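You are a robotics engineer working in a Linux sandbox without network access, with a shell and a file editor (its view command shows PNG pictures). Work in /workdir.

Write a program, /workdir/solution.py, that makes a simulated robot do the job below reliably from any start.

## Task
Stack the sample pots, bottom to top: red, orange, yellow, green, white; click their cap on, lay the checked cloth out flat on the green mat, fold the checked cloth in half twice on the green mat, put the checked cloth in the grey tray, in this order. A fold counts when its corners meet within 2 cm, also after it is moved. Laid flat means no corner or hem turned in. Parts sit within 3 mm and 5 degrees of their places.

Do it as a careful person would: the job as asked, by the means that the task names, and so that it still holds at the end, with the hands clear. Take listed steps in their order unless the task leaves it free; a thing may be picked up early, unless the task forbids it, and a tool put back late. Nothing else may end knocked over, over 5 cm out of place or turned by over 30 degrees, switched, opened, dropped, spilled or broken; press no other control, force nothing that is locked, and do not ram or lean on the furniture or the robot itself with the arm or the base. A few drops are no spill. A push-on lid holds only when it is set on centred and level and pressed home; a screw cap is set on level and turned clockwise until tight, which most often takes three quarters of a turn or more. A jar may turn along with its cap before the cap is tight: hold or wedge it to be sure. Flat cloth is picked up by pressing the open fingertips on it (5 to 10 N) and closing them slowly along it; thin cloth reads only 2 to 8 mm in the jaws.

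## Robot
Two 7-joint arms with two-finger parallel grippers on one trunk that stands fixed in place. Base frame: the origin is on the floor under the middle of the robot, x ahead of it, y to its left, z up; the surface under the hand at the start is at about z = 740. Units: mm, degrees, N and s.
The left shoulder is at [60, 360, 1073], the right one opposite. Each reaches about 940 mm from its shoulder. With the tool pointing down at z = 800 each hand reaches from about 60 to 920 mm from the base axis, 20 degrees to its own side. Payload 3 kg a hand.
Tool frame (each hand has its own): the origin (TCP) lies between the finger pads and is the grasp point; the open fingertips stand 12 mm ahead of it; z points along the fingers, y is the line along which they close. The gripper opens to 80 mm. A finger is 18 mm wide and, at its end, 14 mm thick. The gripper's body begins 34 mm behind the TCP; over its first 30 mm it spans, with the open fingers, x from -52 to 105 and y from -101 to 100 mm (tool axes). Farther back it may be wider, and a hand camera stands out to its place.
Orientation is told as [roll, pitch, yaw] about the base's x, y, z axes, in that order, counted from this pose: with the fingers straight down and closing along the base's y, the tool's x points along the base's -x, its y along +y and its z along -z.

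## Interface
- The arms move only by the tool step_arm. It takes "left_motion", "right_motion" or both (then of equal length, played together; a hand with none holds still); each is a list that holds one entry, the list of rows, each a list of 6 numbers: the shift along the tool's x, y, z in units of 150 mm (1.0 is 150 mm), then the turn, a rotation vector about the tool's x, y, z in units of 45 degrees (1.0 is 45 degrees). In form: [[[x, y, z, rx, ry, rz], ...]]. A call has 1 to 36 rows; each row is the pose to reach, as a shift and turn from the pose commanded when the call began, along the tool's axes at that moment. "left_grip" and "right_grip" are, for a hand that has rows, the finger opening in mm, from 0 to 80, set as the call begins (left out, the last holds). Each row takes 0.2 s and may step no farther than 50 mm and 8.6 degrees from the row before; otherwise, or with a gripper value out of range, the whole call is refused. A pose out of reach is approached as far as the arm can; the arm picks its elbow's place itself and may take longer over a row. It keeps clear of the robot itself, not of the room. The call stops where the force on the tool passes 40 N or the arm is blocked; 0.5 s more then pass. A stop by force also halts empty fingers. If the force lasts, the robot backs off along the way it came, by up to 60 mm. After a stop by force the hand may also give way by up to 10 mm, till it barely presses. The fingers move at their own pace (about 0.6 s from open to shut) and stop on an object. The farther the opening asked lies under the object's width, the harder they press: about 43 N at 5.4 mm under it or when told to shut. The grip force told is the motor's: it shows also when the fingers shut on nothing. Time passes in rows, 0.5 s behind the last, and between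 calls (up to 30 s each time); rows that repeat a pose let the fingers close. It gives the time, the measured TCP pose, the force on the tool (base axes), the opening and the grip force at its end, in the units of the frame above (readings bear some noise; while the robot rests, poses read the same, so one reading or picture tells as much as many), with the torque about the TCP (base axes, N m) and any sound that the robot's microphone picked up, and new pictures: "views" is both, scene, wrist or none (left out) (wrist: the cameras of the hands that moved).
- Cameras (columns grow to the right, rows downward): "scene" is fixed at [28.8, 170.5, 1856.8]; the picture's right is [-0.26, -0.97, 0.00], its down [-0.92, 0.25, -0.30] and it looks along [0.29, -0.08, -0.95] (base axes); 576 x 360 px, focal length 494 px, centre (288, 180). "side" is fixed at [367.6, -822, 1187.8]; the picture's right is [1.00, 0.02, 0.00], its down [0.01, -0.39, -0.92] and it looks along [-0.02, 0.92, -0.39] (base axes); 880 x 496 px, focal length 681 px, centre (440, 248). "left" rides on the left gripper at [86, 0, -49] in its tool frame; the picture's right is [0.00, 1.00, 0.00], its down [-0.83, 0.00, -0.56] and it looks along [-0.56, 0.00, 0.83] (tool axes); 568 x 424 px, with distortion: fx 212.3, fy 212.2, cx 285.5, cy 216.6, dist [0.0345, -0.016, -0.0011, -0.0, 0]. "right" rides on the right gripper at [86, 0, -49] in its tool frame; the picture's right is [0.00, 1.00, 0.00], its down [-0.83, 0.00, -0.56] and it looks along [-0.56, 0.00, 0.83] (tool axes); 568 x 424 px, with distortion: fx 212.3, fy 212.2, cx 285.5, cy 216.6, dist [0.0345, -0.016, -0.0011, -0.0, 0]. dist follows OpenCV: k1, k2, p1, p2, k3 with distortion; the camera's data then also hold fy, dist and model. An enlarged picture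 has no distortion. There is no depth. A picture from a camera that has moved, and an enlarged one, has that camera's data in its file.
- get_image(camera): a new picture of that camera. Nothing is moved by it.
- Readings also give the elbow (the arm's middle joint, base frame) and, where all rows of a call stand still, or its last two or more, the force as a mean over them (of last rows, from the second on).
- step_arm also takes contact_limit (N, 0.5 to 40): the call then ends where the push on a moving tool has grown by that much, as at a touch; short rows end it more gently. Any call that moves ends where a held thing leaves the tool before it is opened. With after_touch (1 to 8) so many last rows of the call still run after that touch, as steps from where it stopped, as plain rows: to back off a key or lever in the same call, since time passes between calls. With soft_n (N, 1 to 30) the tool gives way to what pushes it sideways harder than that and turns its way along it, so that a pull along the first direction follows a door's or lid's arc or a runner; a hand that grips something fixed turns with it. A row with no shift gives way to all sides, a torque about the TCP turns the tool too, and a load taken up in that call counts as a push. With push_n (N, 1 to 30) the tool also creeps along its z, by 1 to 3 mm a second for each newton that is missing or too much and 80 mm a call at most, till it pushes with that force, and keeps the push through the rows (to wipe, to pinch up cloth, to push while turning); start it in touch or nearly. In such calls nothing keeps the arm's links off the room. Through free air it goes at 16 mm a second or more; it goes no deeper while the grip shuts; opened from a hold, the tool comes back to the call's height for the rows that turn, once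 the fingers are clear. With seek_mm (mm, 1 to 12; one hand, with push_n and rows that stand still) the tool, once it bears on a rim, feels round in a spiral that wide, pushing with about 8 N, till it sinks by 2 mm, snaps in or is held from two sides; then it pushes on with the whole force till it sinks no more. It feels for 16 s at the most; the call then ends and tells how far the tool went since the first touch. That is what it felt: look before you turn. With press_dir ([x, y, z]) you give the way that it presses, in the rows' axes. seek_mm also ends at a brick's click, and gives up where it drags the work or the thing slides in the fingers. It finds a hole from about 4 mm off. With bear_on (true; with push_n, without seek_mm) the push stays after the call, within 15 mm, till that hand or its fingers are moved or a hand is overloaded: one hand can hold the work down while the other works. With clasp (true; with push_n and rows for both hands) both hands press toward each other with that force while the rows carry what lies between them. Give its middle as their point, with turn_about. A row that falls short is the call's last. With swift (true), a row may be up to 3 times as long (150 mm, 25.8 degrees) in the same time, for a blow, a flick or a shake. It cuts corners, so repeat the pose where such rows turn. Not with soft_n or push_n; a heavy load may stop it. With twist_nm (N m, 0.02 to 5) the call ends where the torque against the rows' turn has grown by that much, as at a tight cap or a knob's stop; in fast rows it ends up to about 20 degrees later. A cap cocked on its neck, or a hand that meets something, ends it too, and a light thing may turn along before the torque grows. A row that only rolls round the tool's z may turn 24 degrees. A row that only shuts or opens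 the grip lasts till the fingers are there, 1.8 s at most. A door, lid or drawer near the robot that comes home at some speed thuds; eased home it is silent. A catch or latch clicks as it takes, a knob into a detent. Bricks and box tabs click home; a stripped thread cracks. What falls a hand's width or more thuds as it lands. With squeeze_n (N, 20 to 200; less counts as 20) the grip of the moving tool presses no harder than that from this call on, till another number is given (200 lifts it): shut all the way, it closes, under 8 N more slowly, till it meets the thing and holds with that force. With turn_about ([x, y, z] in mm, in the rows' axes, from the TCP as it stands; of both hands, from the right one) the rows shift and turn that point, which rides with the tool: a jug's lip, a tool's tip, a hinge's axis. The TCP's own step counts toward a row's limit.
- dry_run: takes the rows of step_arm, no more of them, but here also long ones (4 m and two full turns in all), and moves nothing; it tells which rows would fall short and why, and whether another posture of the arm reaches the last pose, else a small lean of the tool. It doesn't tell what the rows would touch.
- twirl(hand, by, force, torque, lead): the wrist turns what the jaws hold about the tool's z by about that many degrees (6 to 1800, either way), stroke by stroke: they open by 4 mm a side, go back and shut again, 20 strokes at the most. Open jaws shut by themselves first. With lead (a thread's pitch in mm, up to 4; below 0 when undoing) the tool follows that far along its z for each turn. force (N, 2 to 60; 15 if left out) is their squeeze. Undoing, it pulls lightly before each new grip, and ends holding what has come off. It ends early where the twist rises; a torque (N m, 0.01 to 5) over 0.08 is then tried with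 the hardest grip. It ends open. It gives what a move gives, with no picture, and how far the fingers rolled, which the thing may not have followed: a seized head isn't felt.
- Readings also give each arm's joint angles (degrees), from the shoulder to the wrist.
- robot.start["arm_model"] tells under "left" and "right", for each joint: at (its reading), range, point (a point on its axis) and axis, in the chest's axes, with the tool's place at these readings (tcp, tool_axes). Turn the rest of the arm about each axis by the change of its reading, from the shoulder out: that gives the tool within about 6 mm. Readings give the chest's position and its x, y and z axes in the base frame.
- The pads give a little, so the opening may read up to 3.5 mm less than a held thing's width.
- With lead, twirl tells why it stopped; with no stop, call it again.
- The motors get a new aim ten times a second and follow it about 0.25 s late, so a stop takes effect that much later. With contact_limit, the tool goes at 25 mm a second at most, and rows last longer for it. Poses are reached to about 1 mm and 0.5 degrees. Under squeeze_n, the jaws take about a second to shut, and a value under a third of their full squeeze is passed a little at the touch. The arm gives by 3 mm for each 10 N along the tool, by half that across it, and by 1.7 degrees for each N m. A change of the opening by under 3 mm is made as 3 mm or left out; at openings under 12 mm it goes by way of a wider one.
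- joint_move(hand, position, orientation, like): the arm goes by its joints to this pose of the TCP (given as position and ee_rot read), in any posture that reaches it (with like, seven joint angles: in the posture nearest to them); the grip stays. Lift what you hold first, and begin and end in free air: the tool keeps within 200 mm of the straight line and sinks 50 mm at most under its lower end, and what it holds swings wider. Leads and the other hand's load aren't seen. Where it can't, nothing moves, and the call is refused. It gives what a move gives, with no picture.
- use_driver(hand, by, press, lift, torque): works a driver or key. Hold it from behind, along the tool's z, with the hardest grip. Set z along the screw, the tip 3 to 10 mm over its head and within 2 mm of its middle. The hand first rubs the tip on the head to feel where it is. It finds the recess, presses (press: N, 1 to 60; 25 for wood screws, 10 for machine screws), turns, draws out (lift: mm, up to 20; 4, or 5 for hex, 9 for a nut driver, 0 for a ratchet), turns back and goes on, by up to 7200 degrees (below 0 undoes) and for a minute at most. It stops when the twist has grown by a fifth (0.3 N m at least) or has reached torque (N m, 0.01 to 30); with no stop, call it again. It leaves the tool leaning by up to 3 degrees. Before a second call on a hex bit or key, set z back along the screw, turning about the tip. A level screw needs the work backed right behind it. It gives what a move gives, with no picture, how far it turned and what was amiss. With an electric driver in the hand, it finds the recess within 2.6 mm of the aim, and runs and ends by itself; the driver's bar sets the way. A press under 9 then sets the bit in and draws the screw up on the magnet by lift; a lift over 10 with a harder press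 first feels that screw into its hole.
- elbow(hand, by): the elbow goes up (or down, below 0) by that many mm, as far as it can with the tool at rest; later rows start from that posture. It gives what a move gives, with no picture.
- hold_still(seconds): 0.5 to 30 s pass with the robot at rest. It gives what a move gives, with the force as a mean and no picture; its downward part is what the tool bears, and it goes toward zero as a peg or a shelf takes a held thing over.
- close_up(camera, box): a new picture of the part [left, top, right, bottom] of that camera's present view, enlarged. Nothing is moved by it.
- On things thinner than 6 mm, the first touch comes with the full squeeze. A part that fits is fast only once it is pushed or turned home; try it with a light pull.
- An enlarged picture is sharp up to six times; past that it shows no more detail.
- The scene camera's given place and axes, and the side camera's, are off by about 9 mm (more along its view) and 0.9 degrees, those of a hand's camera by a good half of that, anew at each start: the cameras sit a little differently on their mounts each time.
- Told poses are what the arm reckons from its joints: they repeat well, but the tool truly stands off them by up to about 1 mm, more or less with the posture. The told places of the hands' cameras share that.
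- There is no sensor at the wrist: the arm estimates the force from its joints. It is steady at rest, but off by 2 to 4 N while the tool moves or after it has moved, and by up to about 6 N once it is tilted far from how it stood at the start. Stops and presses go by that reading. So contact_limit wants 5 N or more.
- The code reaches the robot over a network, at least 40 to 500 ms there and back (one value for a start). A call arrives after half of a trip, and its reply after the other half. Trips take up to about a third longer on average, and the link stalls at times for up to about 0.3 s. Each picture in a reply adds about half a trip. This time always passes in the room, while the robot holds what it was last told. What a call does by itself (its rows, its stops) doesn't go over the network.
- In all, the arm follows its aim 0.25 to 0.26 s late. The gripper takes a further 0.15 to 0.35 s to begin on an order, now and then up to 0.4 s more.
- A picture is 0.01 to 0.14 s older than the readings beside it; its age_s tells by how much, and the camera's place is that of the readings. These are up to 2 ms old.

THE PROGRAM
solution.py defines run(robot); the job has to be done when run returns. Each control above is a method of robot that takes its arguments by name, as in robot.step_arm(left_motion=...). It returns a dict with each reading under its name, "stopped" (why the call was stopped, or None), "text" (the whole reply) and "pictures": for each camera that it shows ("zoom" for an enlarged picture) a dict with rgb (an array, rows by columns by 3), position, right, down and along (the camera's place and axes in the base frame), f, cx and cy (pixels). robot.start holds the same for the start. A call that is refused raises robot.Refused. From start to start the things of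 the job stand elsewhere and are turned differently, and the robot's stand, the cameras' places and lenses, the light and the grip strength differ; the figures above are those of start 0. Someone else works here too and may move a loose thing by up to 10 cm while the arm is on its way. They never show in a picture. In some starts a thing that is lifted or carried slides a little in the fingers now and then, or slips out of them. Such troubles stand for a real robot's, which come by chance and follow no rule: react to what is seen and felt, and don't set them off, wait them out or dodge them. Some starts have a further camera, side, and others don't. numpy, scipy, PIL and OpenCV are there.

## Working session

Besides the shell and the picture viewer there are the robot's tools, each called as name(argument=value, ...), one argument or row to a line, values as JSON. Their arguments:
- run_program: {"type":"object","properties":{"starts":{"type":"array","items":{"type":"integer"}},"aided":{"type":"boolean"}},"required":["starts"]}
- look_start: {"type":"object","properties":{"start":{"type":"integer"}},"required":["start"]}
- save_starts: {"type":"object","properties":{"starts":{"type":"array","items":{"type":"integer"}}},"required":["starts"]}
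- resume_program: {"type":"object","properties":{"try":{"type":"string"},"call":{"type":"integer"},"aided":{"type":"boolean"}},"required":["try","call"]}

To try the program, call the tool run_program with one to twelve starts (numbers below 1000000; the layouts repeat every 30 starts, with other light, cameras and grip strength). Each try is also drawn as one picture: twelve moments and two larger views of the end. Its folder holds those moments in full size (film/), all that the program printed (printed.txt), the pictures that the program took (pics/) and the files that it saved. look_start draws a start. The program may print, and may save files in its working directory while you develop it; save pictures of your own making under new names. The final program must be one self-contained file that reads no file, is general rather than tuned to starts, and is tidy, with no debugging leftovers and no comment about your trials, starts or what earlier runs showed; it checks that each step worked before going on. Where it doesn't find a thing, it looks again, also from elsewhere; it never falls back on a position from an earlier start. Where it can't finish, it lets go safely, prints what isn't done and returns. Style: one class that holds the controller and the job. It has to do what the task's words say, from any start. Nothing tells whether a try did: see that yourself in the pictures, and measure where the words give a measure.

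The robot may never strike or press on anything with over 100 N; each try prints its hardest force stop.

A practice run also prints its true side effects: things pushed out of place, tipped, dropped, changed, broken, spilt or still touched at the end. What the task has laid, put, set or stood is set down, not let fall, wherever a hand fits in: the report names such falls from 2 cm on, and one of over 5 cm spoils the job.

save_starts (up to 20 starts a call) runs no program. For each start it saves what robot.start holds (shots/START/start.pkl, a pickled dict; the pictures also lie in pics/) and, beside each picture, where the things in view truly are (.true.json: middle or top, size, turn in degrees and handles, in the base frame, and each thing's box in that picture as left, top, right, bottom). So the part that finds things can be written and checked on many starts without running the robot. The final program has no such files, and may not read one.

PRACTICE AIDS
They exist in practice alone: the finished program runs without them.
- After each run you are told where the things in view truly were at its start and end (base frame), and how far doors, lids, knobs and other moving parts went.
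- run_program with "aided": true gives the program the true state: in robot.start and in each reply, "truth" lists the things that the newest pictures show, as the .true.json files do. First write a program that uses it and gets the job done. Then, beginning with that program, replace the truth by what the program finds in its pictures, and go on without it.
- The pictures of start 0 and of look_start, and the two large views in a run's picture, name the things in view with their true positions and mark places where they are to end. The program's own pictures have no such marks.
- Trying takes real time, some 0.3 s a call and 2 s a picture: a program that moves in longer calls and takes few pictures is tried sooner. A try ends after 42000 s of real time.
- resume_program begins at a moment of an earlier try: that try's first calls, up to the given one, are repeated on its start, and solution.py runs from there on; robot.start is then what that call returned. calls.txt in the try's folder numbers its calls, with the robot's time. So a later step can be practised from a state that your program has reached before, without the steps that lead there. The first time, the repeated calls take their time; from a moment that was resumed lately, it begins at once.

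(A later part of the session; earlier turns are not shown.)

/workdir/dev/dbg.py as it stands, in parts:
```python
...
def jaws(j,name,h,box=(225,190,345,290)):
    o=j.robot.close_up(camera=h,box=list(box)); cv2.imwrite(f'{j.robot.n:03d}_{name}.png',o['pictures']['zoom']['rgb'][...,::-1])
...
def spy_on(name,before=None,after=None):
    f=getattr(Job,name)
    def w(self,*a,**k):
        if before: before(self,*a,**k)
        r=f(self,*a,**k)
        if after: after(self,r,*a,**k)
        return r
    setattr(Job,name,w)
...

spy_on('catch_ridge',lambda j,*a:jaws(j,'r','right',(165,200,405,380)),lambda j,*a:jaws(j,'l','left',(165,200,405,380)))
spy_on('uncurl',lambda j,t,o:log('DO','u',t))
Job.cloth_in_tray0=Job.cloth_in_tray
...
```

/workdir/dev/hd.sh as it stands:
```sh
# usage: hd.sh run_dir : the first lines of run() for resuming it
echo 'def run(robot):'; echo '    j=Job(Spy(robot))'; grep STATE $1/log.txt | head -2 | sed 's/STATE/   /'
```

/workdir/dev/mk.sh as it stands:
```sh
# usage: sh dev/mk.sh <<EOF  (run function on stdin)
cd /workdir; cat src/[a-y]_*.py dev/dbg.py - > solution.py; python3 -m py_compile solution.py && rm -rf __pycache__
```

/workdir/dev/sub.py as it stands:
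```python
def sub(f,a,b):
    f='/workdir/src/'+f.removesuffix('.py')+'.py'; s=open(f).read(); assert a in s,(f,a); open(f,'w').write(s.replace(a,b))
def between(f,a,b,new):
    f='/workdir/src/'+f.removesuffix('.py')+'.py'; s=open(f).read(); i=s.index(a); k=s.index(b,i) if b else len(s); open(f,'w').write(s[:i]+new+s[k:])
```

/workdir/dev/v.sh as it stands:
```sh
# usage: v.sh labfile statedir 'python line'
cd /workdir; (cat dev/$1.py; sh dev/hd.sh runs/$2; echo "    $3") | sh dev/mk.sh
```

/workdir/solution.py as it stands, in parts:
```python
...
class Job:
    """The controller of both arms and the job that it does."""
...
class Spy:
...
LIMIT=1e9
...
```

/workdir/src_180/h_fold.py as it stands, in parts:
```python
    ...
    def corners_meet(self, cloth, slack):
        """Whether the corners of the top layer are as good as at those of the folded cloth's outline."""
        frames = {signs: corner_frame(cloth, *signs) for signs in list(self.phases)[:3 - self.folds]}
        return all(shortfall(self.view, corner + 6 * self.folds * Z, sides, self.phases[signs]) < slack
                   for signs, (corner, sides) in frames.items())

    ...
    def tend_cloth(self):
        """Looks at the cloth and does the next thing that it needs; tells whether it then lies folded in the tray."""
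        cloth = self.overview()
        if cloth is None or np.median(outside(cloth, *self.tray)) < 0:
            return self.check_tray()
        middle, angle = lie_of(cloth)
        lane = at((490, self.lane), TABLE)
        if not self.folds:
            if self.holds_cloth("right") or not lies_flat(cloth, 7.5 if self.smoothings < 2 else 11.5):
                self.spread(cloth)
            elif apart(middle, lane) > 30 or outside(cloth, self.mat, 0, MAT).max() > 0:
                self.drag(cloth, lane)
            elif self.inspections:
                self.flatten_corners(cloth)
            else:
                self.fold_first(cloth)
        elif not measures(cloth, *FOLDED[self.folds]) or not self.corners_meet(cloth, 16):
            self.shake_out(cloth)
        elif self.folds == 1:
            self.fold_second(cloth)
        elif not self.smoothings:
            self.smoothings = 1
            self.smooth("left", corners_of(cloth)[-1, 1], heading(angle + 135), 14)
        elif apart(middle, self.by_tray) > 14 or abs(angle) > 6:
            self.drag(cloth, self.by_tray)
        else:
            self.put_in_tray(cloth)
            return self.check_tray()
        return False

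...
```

```bash
cd /workdir && python3 - <<'E'
exec(open('dev/sub.py').read())
sub('h_fold','self.corners_meet(cloth, 16)','self.corners_meet(cloth, 15)')
s=open('dev/dbg.py').read()
s=s.replace("spy_on('catch_ridge',lambda j,*a:jaws(j,'r','right',(165,200,405,380)),lambda j,*a:jaws(j,'l','left',(165,200,405,380)))\n","")
open('dev/dbg.py','w').write(s)
E
sh dev/v.sh lab_4 173_start288 'c=j.overview(); j.uncurl(*near_tip(c,1)); j.uncurl(*near_tip(c,-1)); state(j,"a"); j.inspections=2; [j.tend_cloth() for _ in range(3)]' && python3 dev/mock.py "j,c=job('173_start288',245); print(near_tip(c,1),near_tip(c,-1)); j.uncurl(*near_tip(c,1)); j.fold_first(c); j.fold_second(c)" | tail -70 | cut -c1-150; nproc
```

```text
#25 1.0 take_crease<fold_first l[635.2 272.5 758. ] [-0.   0.   0.7] F0 o4 g30 j3=0 r[316.  268.6 758. ] [0.  0.  0.7] F0 o4 g30 j3=0 
#26 1.0 regrip<take_crease l[635.2 272.5 758. ] [-0.   0.   0.7] F0 o8.0 g30 j3=0 
#27 1.0 regrip<take_crease l[635.2 272.5 758. ] [-0.   0.   0.7] F0 o4 g30 j3=0 
#28 1.0 regrip<take_crease r[316.  268.6 758. ] [0.  0.  0.7] F0 o8.0 g30 j3=0 
#29 1.0 regrip<take_crease r[316.  268.6 758. ] [0.  0.  0.7] F0 o4 g30 j3=0 
jaws 4 4
#30 1.0 carry<hang_and_trail l[635.2 272.5 968. ] [-0.   0.   0.7] F0 o4 g30 j3=0 r[316.  268.6 968. ] [0.  0.  0.7] F0 o4 g30 j3=0 
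#31 1.0 carry<hang_and_trail l[210.  409.6 883. ] [45.  0. 90.] F0 o4 g30 j3=0 r[210.   90.4 883. ] [45.  0. 90.] F0 o4 g30 j3=0 
#32 1.0 carry<hang_and_trail l[568.  409.6 772. ] [27.  0. 90.] F0 o4 g30 j3=0 r[568.   90.4 772. ] [27.  0. 90.] F0 o4 g30 j3=0 
#33 1.0 hang_and_trail<fold_first l[568.  409.6 772. ] [27.  0. 90.] F0 o22.0 g30 j3=0 r[568.   90.4 772. ] [27.  0. 90.] F0 o22.0 g30 j3=0 
#34 1.0 hang_and_trail<fold_first l[593.  409.6 797. ] [27.  0. 90.] F0 o22.0 g30 j3=0 r[593.   90.4 797. ] [27.  0. 90.] F0 o22.0 g30 j3=0 
#35 1.0 let_go<hang_and_trail l[593.  409.6 797. ] [27.  0. 90.] F0 o40.0 g30 j3=0 r[593.   90.4 797. ] [27.  0. 90.] F0 o40.0 g30 j3=0 
#36 1.0 let_go<hang_and_trail l[593.  409.6 880. ] [27.  0. 90.] F0 o40.0 g30 j3=0 r[593.   90.4 880. ] [27.  0. 90.] F0 o40.0 g30 j3=0 
#37 1.0 park<hang_and_trail r[ 477.4 -185.5 1050. ] [-0.  0.  0.] F0 o40.0 g30 j3=0 
#38 1.0 hover<slide l[495. 250. 850.] [-0.  0. -0.] F0 o76.0 g30 j3=0 
#39 1.0 press<slide l[495. 250. 766.] [-0.  0. -0.] F0 o76.0 g30 j3=0 
#40 1.0 press<slide l[495. 250. 745.] [-0.  0. -0.] F0 o76.0 g30 j3=0 
#41 1.0 press<slide l[495.  250.  744.3] [-0.  0. -0.] F0 o76.0 g30 j3=0 
#42 1.0 slide<fold_first l[495.  250.  744.3] [ -0.   0. -70.] F0 o76.0 g30 j3=0 
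DO fold_second
#43 1.0 hover<take_crease l[473.2 454.7 850. ] [ -0.  -12.  -89.5] F0 o46.0 g30 j3=0 r[475.6  78.1 850. ] [ 0.  -7.  90.5] F0 o46.0 g30 j3=0 
#44 1.0 press<gather l[473.2 454.7 767.6] [ -0.  -12.  -89.5] F0 o46.0 g30 j3=0 r[475.6  78.1 767. ] [ 0.  -7.  90.5] F0 o46.0 g30 j3=0 
#45 1.0 press<gather l[473.2 454.7 746.6] [ -0.  -12.  -89.5] F0 o46.0 g30 j3=0 
#46 1.0 press<gather r[475.6  78.1 746. ] [ 0.  -7.  90.5] F0 o46.0 g30 j3=0 
#47 1.0 press<gather l[473.2 454.7 743.6] [ -0.  -12.  -89.5] F0 o46.0 g30 j3=0 r[475.6  78.1 742.8] [ 0.  -7.  90.5] F0 o46.0 g30 j3=0 
#48 1.0 gather<take_crease l[473.2 454.7 743.6] [ -0.  -12.  -89.5] F0 o41.3 g30 j3=0 r[475.6  78.1 742.8] [ 0.  -7.  90.5] F0 o41.3 g30 j3=0 
#49 1.0 gather<take_crease l[473.2 454.7 743.6] [ -0.  -12.  -89.5] F0 o36.6 g30 j3=0 r[475.6  78.1 742.8] [ 0.  -7.  90.5] F0 o36.6 g30 j3=0 
#50 1.0 gather<take_crease l[473.2 454.7 743.6] [ -0.  -12.  -89.5] F0 o32.0 g30 j3=0 r[475.6  78.1 742.8] [ 0.  -7.  90.5] F0 o31.9 g30 j3=0 
#51 1.0 gather<take_crease l[473.2 454.7 743.6] [ -0.  -12.  -89.5] F0 o32.0 g30 j3=0 r[475.6  78.1 742.8] [ 0.  -7.  90.5] F0 o27.1 g30 j3=0 
#52 1.0 gather<take_crease l[473.2 454.7 743.6] [ -0.  -12.  -89.5] F0 o32.0 g30 j3=0 r[475.6  78.1 742.8] [ 0.  -7.  90.5] F0 o22.4 g30 j3=0 
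#53 1.0 gather<take_crease l[473.2 454.7 743.6] [ -0.  -12.  -89.5] F0 o32.0 g30 j3=0 r[475.6  78.1 742.8] [ 0.  -7.  90.5] F0 o17.7 g30 j3=0 
#54 1.0 gather<take_crease l[473.2 454.7 743.6] [ -0.  -12.  -89.5] F0 o32.0 g30 j3=0 r[475.6  78.1 742.8] [ 0.  -7.  90.5] F0 o13.0 g30 j3=0 
#55 1.0 gather<take_crease l[473.2 454.7 743.6] [ -0.  -12.  -89.5] F0 o32.0 g30 j3=0 r[475.6  78.1 742.8] [ 0.  -7.  90.5] F0 o4 g30 j3=0 
#56 1.0 take_crease<fold_second r[475.6  78.1 742.8] [ 0.  -7.  90.5] F0 o4 g30 j3=0 
#57 1.0 take_crease<fold_second r[475.6  78.1 759. ] [ 0.  -7.  90.5] F0 o4 g30 j3=0 
#58 1.0 regrip<take_crease r[475.6  78.1 759. ] [ 0.  -7.  90.5] F0 o8.0 g30 j3=0 
#59 1.0 regrip<take_crease r[475.6  78.1 759. ] [ 0.  -7.  90.5] F0 o4 g30 j3=0 
#60 1.0 draw<catch_ridge l[473.2 454.7 767.6] [ -0.  -12.  -89.5] F0 o32.0 g30 j3=0 r[475.6  78.1 775. ] [ 0.  -7.  90.5] F0 o4 g30 j3=0 
#61 1.0 draw<catch_ridge l[473.2 446.7 767.6] [ -0.  -12.  -89.5] F0 o44.0 g30 j3=0 r[475.6  70.1 777.7] [ 0.  -7.  90.5] F0 o4 g30 j3=0 
drawn [-0.1  0.3]
#63 1.0 draw<catch_ridge l[473.5 438.7 767.6] [ -0.  -12.  -89.5] F0 o44.0 g30 j3=0 r[475.7  62.1 780.3] [ 0.  -7.  90.5] F0 o4 g30 j3=0 
drawn [-0.4  0.4]
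#65 1.0 draw<catch_ridge l[473.8 430.7 767.6] [ -0.  -12.  -89.5] F0 o44.0 g30 j3=0 r[475.8  54.1 783. ] [ 0.  -7.  90.5] F0 o4 g30 j3=0 
drawn [-0.4  0.7]
#67 1.0 draw<catch_ridge l[474.  422.7 767.6] [ -0.  -12.  -89.5] F0 o44.0 g30 j3=0 r[475.9  46.1 785.7] [ 0.  -7.  90.5] F0 o4 g30 j3=0 
drawn [-0.7  1.1]
#69 1.0 draw<catch_ridge l[474.4 414.7 767.6] [ -0.  -12.  -89.5] F0 o44.0 g30 j3=0 r[475.9  38.1 788.3] [ 0.  -7.  90.5] F0 o4 g30 j3=0 
drawn [-0.5  1.1]
#71 1.0 draw<catch_ridge l[474.4 406.7 767.6] [ -0.  -12.  -89.5] F0 o37.0 g30 j3=0 r[476.   30.1 791. ] [ 0.  -7.  90.5] F0 o4 g30 j3=0 
drawn [-0.5  1.3]
#73 1.0 draw<catch_ridge l[474.6 398.7 767.6] [ -0.  -12.  -89.5] F0 o31.0 g30 j3=0 r[476.1  22.1 793.7] [ 0.  -7.  90.5] F0 o4 g30 j3=0 
drawn [-0.1  1.5]
#75 1.0 draw<catch_ridge l[474.6 390.7 767.6] [ -0.  -12.  -89.5] F0 o25.0 g30 j3=0 r[476.2  14.1 796.3] [ 0.  -7.  90.5] F0 o4 g30 j3=0 
drawn [-0.8  1.8]
#77 1.0 draw<catch_ridge l[475.2 382.7 767.6] [ -0.  -12.  -89.5] F0 o19.0 g30 j3=0 r[476.3   6.1 799. ] [ 0.  -7.  90.5] F0 o4 g30 j3=0 
drawn [-1.4  1.3]
#79 1.0 draw<catch_ridge l[475.3 374.7 767.6] [ -0.  -12.  -89.5] F0 o13.0 g30 j3=0 r[476.3  -1.9 801.7] [ 0.  -7.  90.5] F0 o4 g30 j3=0 
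drawn [-1.2  1.5]
#81 1.0 catch_ridge<fold_second l[475.3 374.7 763.6] [ -0.  -12.  -89.5] F0 o13.0 g30 j3=0 
#82 1.0 catch_ridge<fold_second l[475.3 374.7 763.6] [ -0.  -12.  -89.5] F0 o4 g30 j3=0 
jaws 4 4
#83 1.0 carry<hang_and_trail l[473.9 374.7 939.6] [ -0.  -12.  -89.5] F0 o4 g30 j3=0 r[476.3  -1.9 939. ] [ 0.  -7.  90.5] F0 o4 g30 j3=0 
#84 1.0 carry<hang_and_trail l[210.6 338.3 854.6] [-45.6  -8.5 -81.5] F0 o4 g30 j3=0 r[209.4 -38.3 854. ] [45.2 -4.9 85. ] F0 o4 g30 j3=0 
#85 1.0 carry<hang_and_trail l[490.6 338.3 773.6] [-27.5 -10.7 -84.5] F0 o4 g30 j3=0 r[489.4 -38.3 773. ] [27.2 -6.2 86.8] F0 o4 g30 j3=0 
#86 1.0 hang_and_trail<fold_second l[490.6 338.3 773.6] [-27.5 -10.7 -84.5] F0 o22.0 g30 j3=0 r[489.4 -38.3 773. ] [27.2 -6.2 86.8] F0 o22.0 g30 j3=0 
#87 1.0 hang_and_trail<fold_second l[515.6 338.3 798.6] [-27.5 -10.7 -84.5] F0 o22.0 g30 j3=0 r[514.4 -38.3 798. ] [27.2 -6.2 86.8] F0 o22.0 g30 j3=0 
#88 1.0 let_go<hang_and_trail l[515.6 338.3 798.6] [-27.5 -10.7 -84.5] F0 o40.0 g30 j3=0 r[514.4 -38.3 798. ] [27.2 -6.2 86.8] F0 o40.0 g30 j3=0 
#89 1.0 let_go<hang_and_trail l[515.6 338.3 880. ] [-27.5 -10.7 -84.5] F0 o40.0 g30 j3=0 r[514.4 -38.3 880. ] [27.2 -6.2 86.8] F0 o40.0 g30 j3=0 
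#90 1.0 park<hang_and_trail r[ 477.4 -185.5 1050. ] [-0.  0.  0.] F0 o40.0 g30 j3=0 
(array([302.3, 464.2, 740. ]), array([-0.7,  0.7, -0. ])) (array([300.4,  65.6, 740. ]), array([-0.7, -0.7, -0. ]))
2
```

```bash
cd /workdir && cp -r src src_181 && sh dev/mk.sh <<'E'
def run(robot):
    global LIMIT; LIMIT=4000
    Job(Spy(robot)).run()
E
tail -5 solution.py; df -h /workdir | tail -1
```

```text
    c,s=corner_frame(r,-1,1); out=-unit(s.sum(0))
    j.move({'right':(c+30*out+95*Z,tool(bearing(-out),-8))}); keep(j,'second_view',_picture(j,'right',[205,140,365,290])); j.move({'right':j.raised('right',950)})
def run(robot):
    global LIMIT; LIMIT=4000
    Job(Spy(robot)).run()
/dev/vda        252G   21G   61G  26% /
```

run_program(
  starts=[20,21,22,23,24,25,26,27,28,29],
  aided=false,
)

```text
start 20: the program ran to its end; ended at 4088 s after 2244 calls; force stops 4, the hardest at 64 N; side effects: none; picture: runs/181_start20/film.png
truly, at the start (base frame, mm): red sample pot middle [448.0, -58.0, 760.0], turned -60.0 degrees; orange sample pot middle [341.0, -208.0, 760.0], turned -88.0 degrees; yellow sample pot middle [449.0, -219.0, 760.0], turned -99.0 degrees; green sample pot middle [435.0, -141.0, 760.0], turned -89.0 degrees; white sample pot middle [356.0, -61.0, 760.0], turned -84.0 degrees; black pot cap middle [340.0, -140.0, 748.0], turned -179.0 degrees; checked cloth middle [482.0, 220.0, 768.0], its own corners [[463.0, 197.0, 741.0], [534.0, 115.0, 749.0], [433.0, 187.0, 741.0], [406.0, 375.0, 741.0]], 18% lying open; green mat top [548.0, 295.0, 740.0], turned -90.0 degrees; grey tray top [623.0, -145.0, 744.0], turned -90.0 degrees; grey tray middle [623.0, -145.0, 755.0], turned -90.0 degrees
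truly, at the end (base frame, mm): red sample pot middle [804.0, -217.0, 760.0], turned -126.0 degrees; orange sample pot middle [804.0, -217.0, 794.0], turned -93.0 degrees; yellow sample pot middle [804.0, -216.0, 828.0], turned -119.0 degrees; green sample pot middle [803.0, -216.0, 862.0], turned -139.0 degrees; white sample pot middle [803.0, -215.0, 896.0], turned -164.0 degrees; black pot cap middle [803.0, -215.0, 919.0], turned 130.0 degrees; checked cloth middle [477.0, 271.0, 742.0], its own corners [[307.0, 63.0, 749.0], [653.0, 74.0, 741.0], [646.0, 483.0, 742.0], [296.0, 460.0, 745.0]], 99% lying open; green mat top [548.0, 295.0, 740.0], turned -90.0 degrees; grey tray top [623.0, -145.0, 744.0], turned -90.0 degrees; grey tray middle [623.0, -145.0, 755.0], turned -90.0 degrees; yellow t-shirt middle [441.0, 745.0, 770.0], its own corners (two of the hem, then the upper outer ends) [[364.0, 766.0, 742.0], [430.0, 716.0, 744.0], [429.0, 659.0, 741.0], [386.0, 834.0, 741.0]], the middle of its top edge [540.0, 720.0, 749.0], 17% lying open
Stopped, because practice time is over. Not done: laying out and folding the cloth, and putting it in the tray.

start 21: the program ran to its end; ended at 1099 s after 534 calls; force stops 0; side effects: none; picture: runs/181_start21/film.png
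truly, at the start (base frame, mm): red sample pot middle [401.0, -18.0, 760.0], turned -23.0 degrees; orange sample pot middle [294.0, -238.0, 760.0], turned -176.0 degrees; yellow sample pot middle [369.0, -230.0, 760.0], turned -85.0 degrees; green sample pot middle [387.0, -123.0, 760.0], turned -99.0 degrees; white sample pot middle [325.0, -16.0, 760.0], turned -88.0 degrees; black pot cap middle [300.0, -136.0, 748.0], turned 172.0 degrees; checked cloth middle [449.0, 333.0, 765.0], its own corners [[417.0, 290.0, 741.0], [493.0, 234.0, 742.0], [399.0, 317.0, 754.0], [412.0, 499.0, 741.0]], 19% lying open; green mat top [498.0, 295.0, 740.0], turned -90.0 degrees; grey tray top [573.0, -145.0, 744.0], turned -90.0 degrees; grey tray middle [573.0, -145.0, 755.0], turned -90.0 degrees
truly, at the end (base frame, mm): red sample pot middle [751.0, -215.0, 760.0], turned -73.0 degrees; orange sample pot middle [752.0, -215.0, 794.0], turned 134.0 degrees; yellow sample pot middle [752.0, -216.0, 828.0], turned -134.0 degrees; green sample pot middle [751.0, -216.0, 862.0], turned -165.0 degrees; white sample pot middle [751.0, -216.0, 896.0], turned -138.0 degrees; black pot cap middle [751.0, -216.0, 919.0], turned 121.0 degrees; checked cloth middle [584.0, -151.0, 748.0], its own corners [[508.0, -44.0, 748.0], [512.0, -43.0, 747.0], [519.0, -42.0, 745.0], [516.0, -44.0, 750.0]], 26% lying open; green mat top [498.0, 295.0, 740.0], turned -90.0 degrees; grey tray top [573.0, -145.0, 744.0], turned -90.0 degrees; grey tray middle [573.0, -145.0, 755.0], turned -90.0 degrees; yellow t-shirt middle [391.0, 745.0, 770.0], its own corners (two of the hem, then the upper outer ends) [[314.0, 766.0, 742.0], [380.0, 716.0, 744.0], [379.0, 659.0, 741.0], [336.0, 834.0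, 741.0]], the middle of its top edge [490.0, 720.0, 749.0], 17% lying open

start 22: the program ran to its end; ended at 541 s after 310 calls; force stops 1, the hardest at 40 N; side effects: none; picture: runs/181_start22/film.png
truly, at the start (base frame, mm): red sample pot middle [407.0, -24.0, 760.0], turned -74.0 degrees; orange sample pot middle [288.0, -235.0, 760.0], turned 106.0 degrees; yellow sample pot middle [399.0, -230.0, 760.0], turned -147.0 degrees; green sample pot middle [388.0, -123.0, 760.0], turned 175.0 degrees; white sample pot middle [298.0, -17.0, 760.0], turned -102.0 degrees; black pot cap middle [290.0, -126.0, 748.0], turned -69.0 degrees; checked cloth middle [459.0, 327.0, 764.0], its own corners [[437.0, 283.0, 741.0], [492.0, 217.0, 741.0], [406.0, 315.0, 791.0], [407.0, 484.0, 741.0]], 18% lying open; green mat top [498.0, 295.0, 740.0], turned -90.0 degrees; grey tray top [573.0, -145.0, 744.0], turned -90.0 degrees; grey tray middle [573.0, -145.0, 755.0], turned -90.0 degrees
truly, at the end (base frame, mm): red sample pot middle [750.0, -215.0, 760.0], turned -124.0 degrees; orange sample pot middle [749.0, -216.0, 794.0], turned 56.0 degrees; yellow sample pot middle [749.0, -216.0, 828.0], turned 163.0 degrees; green sample pot middle [415.0, -58.0, 766.0], turned 179.0 degrees; white sample pot middle [298.0, -17.0, 760.0], turned -102.0 degrees; black pot cap middle [290.0, -126.0, 748.0], turned -69.0 degrees; checked cloth middle [459.0, 327.0, 764.0], its own corners [[437.0, 283.0, 741.0], [492.0, 217.0, 741.0], [406.0, 315.0, 791.0], [407.0, 484.0, 741.0]], 18% lying open; green mat top [498.0, 295.0, 740.0], turned -90.0 degrees; grey tray top [573.0, -145.0, 744.0], turned -90.0 degrees; grey tray middle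 [573.0, -145.0, 755.0], turned -90.0 degrees; yellow t-shirt middle [392.0, 744.0, 770.0], its own corners (two of the hem, then the upper outer ends) [[314.0, 765.0, 742.0], [380.0, 716.0, 744.0], [379.0, 659.0, 741.0], [337.0, 834.0, 741.0]], the middle of its top edge [490.0, 720.0, 749.0], 17% lying open
Stopped, because the green part could not be stacked. Not done: stacking and capping the pots; laying out and folding the cloth, and putting it in the tray.

start 23: the program ran to its end; ended at 1071 s after 503 calls; force stops 0; side effects: none; picture: runs/181_start23/film.png
truly, at the start (base frame, mm): red sample pot middle [367.0, -20.0, 760.0], turned -102.0 degrees; orange sample pot middle [295.0, -210.0, 760.0], turned 81.0 degrees; yellow sample pot middle [382.0, -215.0, 760.0], turned 21.0 degrees; green sample pot middle [401.0, -123.0, 760.0], turned -86.0 degrees; white sample pot middle [285.0, -44.0, 760.0], turned -63.0 degrees; black pot cap middle [318.0, -126.0, 748.0], turned 179.0 degrees; checked cloth middle [486.0, 203.0, 764.0], its own corners [[456.0, 177.0, 741.0], [526.0, 103.0, 743.0], [445.0, 192.0, 798.0], [408.0, 337.0, 741.0]], 17% lying open; green mat top [498.0, 295.0, 740.0], turned -90.0 degrees; grey tray top [573.0, -145.0, 744.0], turned -90.0 degrees; grey tray middle [573.0, -145.0, 755.0], turned -90.0 degrees
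truly, at the end (base frame, mm): red sample pot middle [751.0, -215.0, 760.0], turned -151.0 degrees; orange sample pot middle [751.0, -215.0, 794.0], turned 30.0 degrees; yellow sample pot middle [751.0, -215.0, 828.0], turned -29.0 degrees; green sample pot middle [752.0, -214.0, 862.0], turned -136.0 degrees; white sample pot middle [751.0, -214.0, 896.0], turned -114.0 degrees; black pot cap middle [751.0, -214.0, 919.0], turned 130.0 degrees; checked cloth middle [581.0, -148.0, 748.0], its own corners [[506.0, -42.0, 753.0], [508.0, -40.0, 745.0], [518.0, -39.0, 747.0], [515.0, -42.0, 759.0]], 26% lying open; green mat top [498.0, 295.0, 740.0], turned -90.0 degrees; grey tray top [573.0, -145.0, 744.0], turned -90.0 degrees; grey tray middle [573.0, -145.0, 755.0], turned -90.0 degrees; yellow t-shirt middle [391.0, 745.0, 770.0], its own corners (two of the hem, then the upper outer ends) [[314.0, 766.0, 742.0], [380.0, 716.0, 744.0], [379.0, 659.0, 741.0], [336.0, 834.0, 741.0]], the middle of its top edge [490.0, 720.0, 749.0], 17% lying open

start 24: the program ran to its end; ended at 2024 s after 1081 calls; force stops 2, the hardest at 55 N; side effects: none; picture: runs/181_start24/film.png
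truly, at the start (base frame, mm): red sample pot middle [389.0, -50.0, 760.0], turned -12.0 degrees; orange sample pot middle [295.0, -242.0, 760.0], turned 154.0 degrees; yellow sample pot middle [377.0, -232.0, 760.0], turned -87.0 degrees; green sample pot middle [399.0, -151.0, 760.0], turned -107.0 degrees; white sample pot middle [307.0, -43.0, 760.0], turned -96.0 degrees; black pot cap middle [321.0, -131.0, 748.0], turned -180.0 degrees; checked cloth middle [438.0, 253.0, 766.0], its own corners [[409.0, 213.0, 741.0], [462.0, 155.0, 745.0], [395.0, 291.0, 760.0], [436.0, 432.0, 741.0]], 17% lying open; green mat top [498.0, 295.0, 740.0], turned -90.0 degrees; grey tray top [573.0, -145.0, 744.0], turned -90.0 degrees; grey tray middle [573.0, -145.0, 755.0], turned -90.0 degrees
truly, at the end (base frame, mm): red sample pot middle [752.0, -217.0, 760.0], turned -62.0 degrees; orange sample pot middle [752.0, -217.0, 794.0], turned 104.0 degrees; yellow sample pot middle [752.0, -218.0, 828.0], turned -152.0 degrees; green sample pot middle [752.0, -219.0, 862.0], turned -152.0 degrees; white sample pot middle [752.0, -218.0, 896.0], turned -146.0 degrees; black pot cap middle [752.0, -218.0, 919.0], turned 140.0 degrees; checked cloth middle [582.0, -148.0, 748.0], its own corners [[517.0, -39.0, 745.0], [520.0, -47.0, 766.0], [506.0, -42.0, 749.0], [510.0, -41.0, 749.0]], 26% lying open; green mat top [498.0, 295.0, 740.0], turned -90.0 degrees; grey tray top [573.0, -145.0, 744.0], turned -90.0 degrees; grey tray middle [573.0, -145.0, 755.0], turned -90.0 degrees; yellow t-shirt middle [391.0, 745.0, 770.0], its own corners (two of the hem, then the upper outer ends) [[314.0, 766.0, 742.0], [380.0, 716.0, 744.0], [379.0, 659.0, 741.0], [336.0, 834.0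, 741.0]], the middle of its top edge [490.0, 720.0, 749.0], 17% lying open

start 25: the program ran to its end; ended at 799 s after 461 calls; force stops 0; side effects: none; picture: runs/181_start25/film.png
truly, at the start (base frame, mm): red sample pot middle [384.0, -130.0, 760.0], turned 175.0 degrees; orange sample pot middle [310.0, -318.0, 760.0], turned -97.0 degrees; yellow sample pot middle [385.0, -328.0, 760.0], turned -98.0 degrees; green sample pot middle [407.0, -248.0, 760.0], turned -110.0 degrees; white sample pot middle [305.0, -112.0, 760.0], turned -79.0 degrees; black pot cap middle [297.0, -210.0, 748.0], turned 179.0 degrees; checked cloth middle [459.0, 205.0, 764.0], its own corners [[449.0, 168.0, 741.0], [508.0, 107.0, 741.0], [400.0, 170.0, 751.0], [414.0, 381.0, 743.0]], 18% lying open; grey tray top [573.0, -245.0, 744.0], turned -90.0 degrees; grey tray middle [573.0, -245.0, 755.0], turned -90.0 degrees
truly, at the end (base frame, mm): red sample pot middle [753.0, -315.0, 760.0], turned 127.0 degrees; orange sample pot middle [753.0, -315.0, 794.0], turned -148.0 degrees; yellow sample pot middle [753.0, -316.0, 828.0], turned -163.0 degrees; green sample pot middle [753.0, -316.0, 862.0], turned -159.0 degrees; white sample pot middle [753.0, -315.0, 896.0], turned -128.0 degrees; black pot cap middle [753.0, -315.0, 919.0], turned 129.0 degrees; checked cloth middle [583.0, -248.0, 748.0], its own corners [[505.0, -141.0, 749.0], [509.0, -140.0, 748.0], [515.0, -139.0, 747.0], [513.0, -144.0, 751.0]], 26% lying open; green mat top [498.0, 195.0, 740.0], turned -90.0 degrees; grey tray top [573.0, -245.0, 744.0], turned -90.0 degrees; grey tray middle [573.0, -245.0, 755.0], turned -90.0 degrees; yellow t-shirt middle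 [391.0, 645.0, 770.0], its own corners (two of the hem, then the upper outer ends) [[314.0, 666.0, 742.0], [380.0, 616.0, 744.0], [379.0, 559.0, 741.0], [336.0, 734.0, 741.0]], the middle of its top edge [490.0, 620.0, 749.0], 17% lying open

start 26: the program ran to its end; ended at 909 s after 478 calls; force stops 0; side effects: none; picture: runs/181_start26/film.png
truly, at the start (base frame, mm): red sample pot middle [372.0, -18.0, 760.0], turned -142.0 degrees; orange sample pot middle [307.0, -222.0, 760.0], turned -64.0 degrees; yellow sample pot middle [397.0, -233.0, 760.0], turned -95.0 degrees; green sample pot middle [401.0, -130.0, 760.0], turned -7.0 degrees; white sample pot middle [284.0, -28.0, 760.0], turned -104.0 degrees; black pot cap middle [301.0, -108.0, 748.0], turned -75.0 degrees; checked cloth middle [511.0, 206.0, 761.0], its own corners [[500.0, 171.0, 741.0], [547.0, 97.0, 741.0], [476.0, 167.0, 761.0], [427.0, 363.0, 741.0]], 17% lying open; green mat top [498.0, 295.0, 740.0], turned -90.0 degrees; grey tray top [573.0, -145.0, 744.0], turned -90.0 degrees; grey tray middle [573.0, -145.0, 755.0], turned -90.0 degrees
truly, at the end (base frame, mm): red sample pot middle [753.0, -217.0, 760.0], turned 168.0 degrees; orange sample pot middle [754.0, -217.0, 794.0], turned -114.0 degrees; yellow sample pot middle [753.0, -217.0, 828.0], turned -145.0 degrees; green sample pot middle [753.0, -218.0, 862.0], turned -57.0 degrees; white sample pot middle [753.0, -217.0, 896.0], turned -138.0 degrees; black pot cap middle [753.0, -217.0, 919.0], turned -125.0 degrees; checked cloth middle [585.0, -147.0, 748.0], its own corners [[509.0, -42.0, 749.0], [510.0, -39.0, 746.0], [517.0, -39.0, 745.0], [514.0, -42.0, 754.0]], 26%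 lying open; green mat top [498.0, 295.0, 740.0], turned -90.0 degrees; grey tray top [573.0, -145.0, 744.0], turned -90.0 degrees; grey tray middle [573.0, -145.0, 755.0], turned -90.0 degrees; yellow t-shirt middle [391.0, 745.0, 770.0], its own corners (two of the hem, then the upper outer ends) [[314.0, 766.0, 742.0], [380.0, 716.0, 744.0], [379.0, 659.0, 741.0], [336.0, 834.0, 741.0]], the middle of its top edge [490.0, 720.0, 749.0], 17% lying open

start 27: the program ran to its end; ended at 4043 s after 2233 calls; force stops 9, the hardest at 60 N; side effects: none; picture: runs/181_start27/film.png
truly, at the start (base frame, mm): red sample pot middle [410.0, -17.0, 760.0], turned -80.0 degrees; orange sample pot middle [312.0, -222.0, 760.0], turned -1.0 degrees; yellow sample pot middle [408.0, -234.0, 760.0], turned -109.0 degrees; green sample pot middle [407.0, -132.0, 760.0], turned -88.0 degrees; white sample pot middle [313.0, -56.0, 760.0], turned -20.0 degrees; black pot cap middle [337.0, -137.0, 748.0], turned 175.0 degrees; checked cloth middle [466.0, 286.0, 767.0], its own corners [[449.0, 243.0, 741.0], [499.0, 182.0, 742.0], [405.0, 264.0, 771.0], [490.0, 458.0, 748.0]], 17% lying open; green mat top [498.0, 295.0, 740.0], turned -90.0 degrees; grey tray top [573.0, -145.0, 744.0], turned -90.0 degrees; grey tray middle [573.0, -145.0, 755.0], turned -90.0 degrees
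truly, at the end (base frame, mm): red sample pot middle [748.0, -215.0, 760.0], turned -131.0 degrees; orange sample pot middle [749.0, -215.0, 794.0], turned -50.0 degrees; yellow sample pot middle [749.0, -216.0, 828.0], turned -159.0 degrees; green sample pot middle [748.0, -216.0, 862.0], turned -138.0 degrees; white sample pot middle [749.0, -216.0, 896.0], turned -55.0 degrees; black pot cap middle [749.0, -216.0, 919.0], turned 125.0 degrees; checked cloth middle [473.0, 265.0, 741.0], its own corners [[649.0, 58.0, 743.0], [309.0, 60.0, 747.0], [298.0, 465.0, 746.0], [644.0, 467.0, 741.0]], 98% lying open; green mat top [498.0, 295.0, 740.0], turned -90.0 degrees; grey tray top [573.0, -145.0, 744.0], turned -90.0 degrees; grey tray middle [573.0, -145.0, 755.0], turned -90.0 degrees; yellow t-shirt middle [391.0, 745.0, 770.0], its own corners (two of the hem, then the upper outer ends) [[314.0, 766.0, 742.0], [380.0, 716.0, 744.0], [379.0, 659.0, 741.0], [336.0, 834.0, 741.0]], the middle of its top edge [490.0, 720.0, 749.0], 17% lying open
Stopped, because practice time is over. Not done: laying out and folding the cloth, and putting it in the tray.

start 28: the program ran to its end; ended at 3453 s after 1558 calls; force stops 3, the hardest at 70 N; side effects: none; picture: runs/181_start28/film.png
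truly, at the start (base frame, mm): red sample pot middle [400.0, -12.0, 760.0], turned 78.0 degrees; orange sample pot middle [311.0, -216.0, 760.0], turned 19.0 degrees; yellow sample pot middle [396.0, -220.0, 760.0], turned -72.0 degrees; green sample pot middle [398.0, -99.0, 760.0], turned -21.0 degrees; white sample pot middle [308.0, -4.0, 760.0], turned -116.0 degrees; black pot cap middle [314.0, -115.0, 748.0], turned 65.0 degrees; checked cloth middle [417.0, 264.0, 765.0], its own corners [[383.0, 230.0, 741.0], [469.0, 169.0, 741.0], [374.0, 269.0, 775.0], [326.0, 381.0, 741.0]], 18% lying open; green mat top [498.0, 295.0, 740.0], turned -90.0 degrees; grey tray top [573.0, -145.0, 744.0], turned -90.0 degrees; grey tray middle [573.0, -145.0, 755.0], turned -90.0 degrees
truly, at the end (base frame, mm): red sample pot middle [754.0, -214.0, 760.0], turned 28.0 degrees; orange sample pot middle [754.0, -215.0, 794.0], turned -31.0 degrees; yellow sample pot middle [755.0, -214.0, 828.0], turned -122.0 degrees; green sample pot middle [754.0, -213.0, 862.0], turned -75.0 degrees; white sample pot middle [753.0, -213.0, 896.0], turned -165.0 degrees; black pot cap middle [753.0, -213.0, 919.0], turned -37.0 degrees; checked cloth middle [584.0, -154.0, 748.0], its own corners [[515.0, -44.0, 745.0], [519.0, -50.0, 753.0], [507.0, -47.0, 754.0], [512.0, -48.0, 747.0]], 25% lying open; green mat top [498.0, 295.0, 740.0], turned -90.0 degrees; grey tray top [573.0, -145.0, 744.0], turned -90.0 degrees; grey tray middle [573.0, -145.0, 755.0], turned -90.0 degrees; yellow t-shirt middle [391.0, 745.0, 770.0], its own corners (two of the hem, then the upper outer ends) [[314.0, 766.0, 742.0], [380.0, 716.0, 744.0], [379.0, 659.0, 741.0], [336.0, 834.0, 741.0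]], the middle of its top edge [490.0, 720.0, 749.0], 17% lying open

start 29: the program ran to its end; ended at 3963 s after 2140 calls; force stops 1, the hardest at 55 N; side effects: none; picture: runs/181_start29/film.png
truly, at the start (base frame, mm): red sample pot middle [391.0, -160.0, 760.0], turned 104.0 degrees; orange sample pot middle [329.0, -323.0, 760.0], turned -92.0 degrees; yellow sample pot middle [410.0, -335.0, 760.0], turned -72.0 degrees; green sample pot middle [393.0, -242.0, 760.0], turned -93.0 degrees; white sample pot middle [307.0, -105.0, 760.0], turned 33.0 degrees; black pot cap middle [299.0, -242.0, 748.0], turned 174.0 degrees; checked cloth middle [445.0, 138.0, 763.0], its own corners [[418.0, 107.0, 741.0], [470.0, 40.0, 742.0], [399.0, 116.0, 750.0], [388.0, 292.0, 741.0]], 17% lying open; green mat top [498.0, 195.0, 740.0], turned -90.0 degrees; grey tray top [573.0, -245.0, 744.0], turned -90.0 degrees; grey tray middle [573.0, -245.0, 755.0], turned -90.0 degrees
truly, at the end (base frame, mm): red sample pot middle [752.0, -317.0, 760.0], turned 84.0 degrees; orange sample pot middle [752.0, -318.0, 794.0], turned -142.0 degrees; yellow sample pot middle [752.0, -319.0, 828.0], turned -122.0 degrees; green sample pot middle [751.0, -319.0, 862.0], turned -143.0 degrees; white sample pot middle [752.0, -320.0, 896.0], turned -14.0 degrees; black pot cap middle [752.0, -320.0, 919.0], turned 124.0 degrees; checked cloth middle [582.0, -249.0, 748.0], its own corners [[506.0, -144.0, 751.0], [510.0, -140.0, 745.0], [516.0, -139.0, 745.0], [517.0, -144.0, 752.0]], 25% lying open; green mat top [498.0, 195.0, 740.0], turned -90.0 degrees; grey tray top [573.0, -245.0, 744.0], turned -90.0 degrees; grey tray middle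 [573.0, -245.0, 755.0], turned -90.0 degrees; yellow t-shirt middle [392.0, 644.0, 770.0], its own corners (two of the hem, then the upper outer ends) [[314.0, 665.0, 742.0], [380.0, 616.0, 744.0], [379.0, 559.0, 741.0], [337.0, 734.0, 741.0]], the middle of its top edge [490.0, 620.0, 749.0], 17% lying open
```

```bash
cd /workdir && cat dev/ev.py && python3 dev/ev.py runs/181_start20 runs/181_start27 runs/181_start28 runs/181_start29 runs/181_start24 | cut -c1-5000
```

```text
import sys,re
short=dict(take_second_corner='cast',fling_by_corners='fl',smooth='s',drag='dr',fold_first='FOLD1',fold_second='FOLD2',put_in_tray='PUT',take_from_tray='FETCH',fold_cloth='|')
for d in sys.argv[1:]:
    out=[]; n=''; last=''
    for l in open(d+'/log.txt'):
        l=l.rstrip()
        if l.startswith('#'):
            n=l.split()[0]; f=l.split()[2].split('<')[0]
            for k,t in ((r'limit at (\d+)','F'),('left the tool','LEFT'),('blocked','BLK'),('meet','MEET'),('thud','THUD'),('out of reach','OOR')):
                m=re.search(k,l)
                if m and not(t=='LEFT' and f=='gather'): out.append(f'{n}{f}:{t}{m.group(1) if m.groups() else ""}')
        elif l.startswith('shortfall'): out.append('sf%d'%float(l.split()[1]))
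        elif l.startswith('span'): out.append('sp%d'%float(l.split()[1]))
        elif l.startswith('DO '):
            k=l.split()[1]; out.append(short.get(k,k)+(n if k not in('u','smooth','drag','fling_by_corners') else ''))
        elif l.startswith('cloth'):
            m=re.search(r'\]\] ([\d.]+).* d(\[.*\])',l)
            if m:
                D=eval(m.group(2)); ex=f' m{D[5]}' if D[5]<70 else f' m{D[0]},{D[1]}' if D[1]<50 and D[2]>350 else ''
                out.append(f'({int(100*float(m.group(1)))}{ex})')
            else: out.append(f'({int(100*float(l.split()[1]))})')
        elif re.match('SETBACK|DONE|REDO|GIVE',l): out.append(n+l[:50].replace('SETBACK','!'))
    print(d[5:],' '.join(out))
181_start20 |#128 (18) fl cast#159 (20) (29) (33) sp334 (22) fl sp284 (61) fl sp473 (27) fl cast#258 (40) (35) (35) (38) sp484 (54) fl sp378 (42) fl sp481 (35) fl swap#350 sp280 (87) fl cast#403 (39) (34) (39) (35) sp480 (56) fl swap#451 sp367 (101) lay#477 sp370 (103) u #512uncurl:F52 u (103) s s s s (103) s s (103) lay#557 sp369 (104) (104) lay#592 sp369 (101) u #629uncurl:F52 u (102) s s s (102) s s s (102) lay#675 sp369 (104) (104) lay#710 sp368 (102) u u (102) s s s s (103) s s s s (103) lay#801 sp369 (103) (103) lay#836 sp370 (103) u u (104) s s s (104) s (104) lay#911 sp368 (104) (104) lay#946 sp369 (103) u u (103) s s (103) s s (103) lay#1021 sp370 (105) (105) lay#1056 sp368 (103) u u (103) s s s (104) s s (104) lay#1135 sp368 (100) u u (101) lay#1188 sp369 (102) u u (102) s s s s (102) s s s s (102) lay#1279 sp369 (105) (105) lay#1314 sp368 (102) u #1351uncurl:F49 u (102) s s s s (103) s s s s (103) lay#1404 sp369 (101) u u (102) lay#1457 sp369 (103) u u (103) s s s s (103) s s s s (103) lay#1549 sp370 (101) (101) lay#1584 sp369 (102) u u (103) s s s (103) s s (103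) lay#1663 sp369 (101) (102) lay#1698 sp369 (103) u u (103) s s s (103) s s (103) lay#1777 sp368 (101) (101) lay#1812 sp369 (102) u u (103) s s s (103) s s (103) lay#1891 sp370 (102) (102) lay#1926 sp369 (103) u u (104) s s s (104) s s (104) lay#2005 sp368 (100) u u (100) s s s s (103) lay#2077 sp370 (103) u #2115uncurl:F64 u (104) s s s (104) s s (104) lay#2157 sp370 (99) (99) lay#2192 sp369 (102) u u #2240GIVEUP practice time is over
181_start27 |#142 (17) fl cast#160 (36) (62) (44) sp482 (57) fl sp380 (68) lay#237 sp344 (92) u #274uncurl:F52 u (92) tips#289 sp368 (101) u u (101) s s s s (101) s s s s (101) lay#380 sp368 (100) u u (100) s s (101) s s (101) dr (101) lay#466 sp368 (101) u u (101) s s s (102) s s s (102) lay#549 sp368 (101) u u (101) s s (101) s s (101) dr (101) lay#636 sp369 (101) u u (102) s s s s (102) s s s s (102) lay#727 sp368 (101) u u (101) s s (102) s s (102) lay#802 sp369 (101) u u (102) s s s (102) s s s (102) lay#885 sp368 (99) u #923uncurl:F60 u (101) s s s (101) s s s (101) dr (101) lay#980 sp370 (101) u u (102) s s s (102) s s s (102) lay#1063 sp368 (100) u u (101) s s s s (102) s s (102) lay#1146 sp368 (101) u u (101) s s s s (102) s s s (102) lay#1233 sp369 (99) u #1269uncurl:F47 u (101) s s s (101) s s (101) dr (101) lay#1321 sp369 (101) u #1358uncurl:F60 u (102) s s s s (102) s s s (102) lay#1408 sp369 (100) u u (101) s s s (101) s s (101) lay#1487 sp368 (101) u u (101) s s s s (102) s s s s (102) lay#1578 sp370 (102) u u (101) s s s s (101) s s s (101) lay#1666 sp369 (101) u #1704uncurl:F51 u (102) s s s s (102) s s s s (102) lay#1757 sp368 (100) u u (101) s s s (102) s s s (102) lay#1840 sp368 (101) u #1877uncurl:F46 u (101) s s s s (102) s s s (102) lay#1926 sp370 (100) u #1962uncurl:F49 u (101) s s (101) s s s (101) lay#2004 sp369 (101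) u u (101) s s s (102) s s s (102) lay#2087 sp370 (101) u #2125uncurl:F50 u (101) s s s (101) s s s (102) dr (101) lay#2181 sp369 (101) u #2219uncurl:F57 u #2229GIVEUP practice time is over
181_start28 #91take_part:LEFT #91! stopped in row 4 (right hand): the held th #140! the cap part did not sink into its seat |#173 (18) fl cast#193 (10) (34) sp274 (37) fl sp474 (61) fl sp441 (41) fl cast#292 (41) (41) sp372 (96) lay#328 sp370 (101) u u (102) insp#381 (102) (102) u (102) insp#399 (102) (102) u (102) dr (102) FOLD1#425 (47) shake_out#460 (34) fl cast#504 (27) (42) sp327 (55) fl sp471 (48) fl sp425 (32) fl cast#604 (40) (40) (40) sp481 (51) fl swap#648 #675gather:F45 sp393 (101) lay#693 sp369 (98) u u (100) s s (100) s s (101) lay#772 sp369 (102) u u (102) insp#825 (102) (102) u #840uncurl:F48 u (102) insp#852 (102) (102) u u (102) s (102) FOLD1#886 (51) sf7 sf7 FOLD2#921 (27) shake_out#966 (18) fl cast#1010 (19) (32) sp340 (40) fl sp432 (49) fl sp353 (53) fl cast#1105 (36) (37) (34) (36) sp482 (49) fl swap#1155 sp359 (86) tips#1183 sp299 (89) u #1223uncurl:F70 u (90) tips#1238 sp361 (95) u u (96) s s s s (98) s s (98) lay#1325 sp369 (101) u u (101) insp#1378 (101) (101) u (102) s s (102) s (102) insp#1414 (102) (102) (102) FOLD1#1423 (51) sf9 sf4 FOLD2#1458 (26) sf12 s (26) sf13 dr (26) sf13 PUT#1518 (39) s (39) sf9 #1552DONE 3444.8
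181_start29 #107! the white part is not in the jaws |#165 (18) fl cast#183 (38) (52) sp483 (56) fl sp331 (88) tips#242 sp333 (102) (102) fl cast#289 (38) sp480 (56) fl sp398 (90) lay#341 sp369 (101) u #378uncurl:F55 u (102) s (102) s (102) insp#403 (103) (102) u (102) insp#421 (103) (102) (102) FOLD1#430 (52) sf7 sf6 FOLD2#464 (28) shake_out#509 (25) fl cast#551 (39) sp482 (56) fl sp388 (93) lay#603 sp370 (102) u u (102) s s (103) s s (103) lay#678 sp369 (102) u u (103) s (103) insp#734 (103) (103) (103) FOLD1#743 (52) sf6 sf5 FOLD2#777 (28) shake_out#820 (16) fl cast#877 (0) (22) (20) #896! no second corner came to lie open (18) fl cast#919 (0) (25) sp336 #946carry:LEFT #946! stopped in row 7 (left hand): the held thi (25) fl cast#973 (8) (39) #987! no second corner came to lie open (35) fl cast#1010 (10) (27) sp295 (41) fl sp463 (53) fl sp367 (44) fl cast#1103 (38) (42) sp481 (56) fl sp384 (88) lay#1162 sp369 (101) u u (102) s s (102) s s (102) insp#1233 (102) (102) u (102) lay#1255 sp369 (100) u u (101) s (101) insp#1311 (102) (101) u (101) insp#1329 (102) (101) (101) FOLD1#1338 (51) sf7 sf6 FOLD2#1373 (28) shake_out#1418 (29) fl cast#1460 (33) sp481 (31) fl sp399 (40) fl sp386 (86) lay#1534 sp369 (101) u u (102) s s s (102) s s (102) tips#1613 sp369 (102) u u (101) s (101) s (101) insp#1676 (103) (101) u (102) insp#1694 (103) (102) (102) FOLD1#1703 (52) sf6 sf4 FOLD2#1737 (27) sf15 shake_out#1780 (17) fl cast#1822 (25) (44) (33) (41) sp479 (52) fl sp373 (80) lay#1893 sp369 (102) u u (102) s s s s (102) s s (102) insp#1972 (103) (102) u u (103) insp#1999 (104) (103) (102) FOLD1#2008 (52) sf4 sf6 FOLD2#2042 (27) sf11 s (27) sf11 dr (27) sf11 PUT#2100 (35) s (35) sf8 #2134DONE 3955.3
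181_start24 |#142 (18) fl cast#160 (16) (27) #174! no second corner came to lie open (26) fl cast#196 (25) (41) sp445 (60) fl sp312 (89) fl sp380 (70) fl cast#289 (39) sp483 (57) fl swap#319 sp372 (103) lay#345 sp368 (103) u u (102) s (103) s (103) lay#412 sp370 (102) u #450uncurl:F51 u (102) s s (103) s s (103) insp#483 (103) (103) (103) FOLD1#492 (52) sf7 sf5 FOLD2#527 (27) shake_out#572 (39) fl cast#614 (22) (40) sp473 (53) fl sp394 (36) fl sp456 (32) fl cast#708 (38) (46) (38) sp479 (53) fl sp385 (96) lay#772 sp369 (101) u u (101) s s s (102) s s (102) lay#851 sp367 (103) u u (103) s (103) s (103) insp#914 (104) (103) u u #937uncurl:F55 (103) insp#939 (104) (103) (103) FOLD1#948 (52) sf7 sf4 FOLD2#983 (27) sf9 s (27) sf8 dr (27) sf9 PUT#1041 (39) s (39) sf6 #1075DONE 2017.4
```

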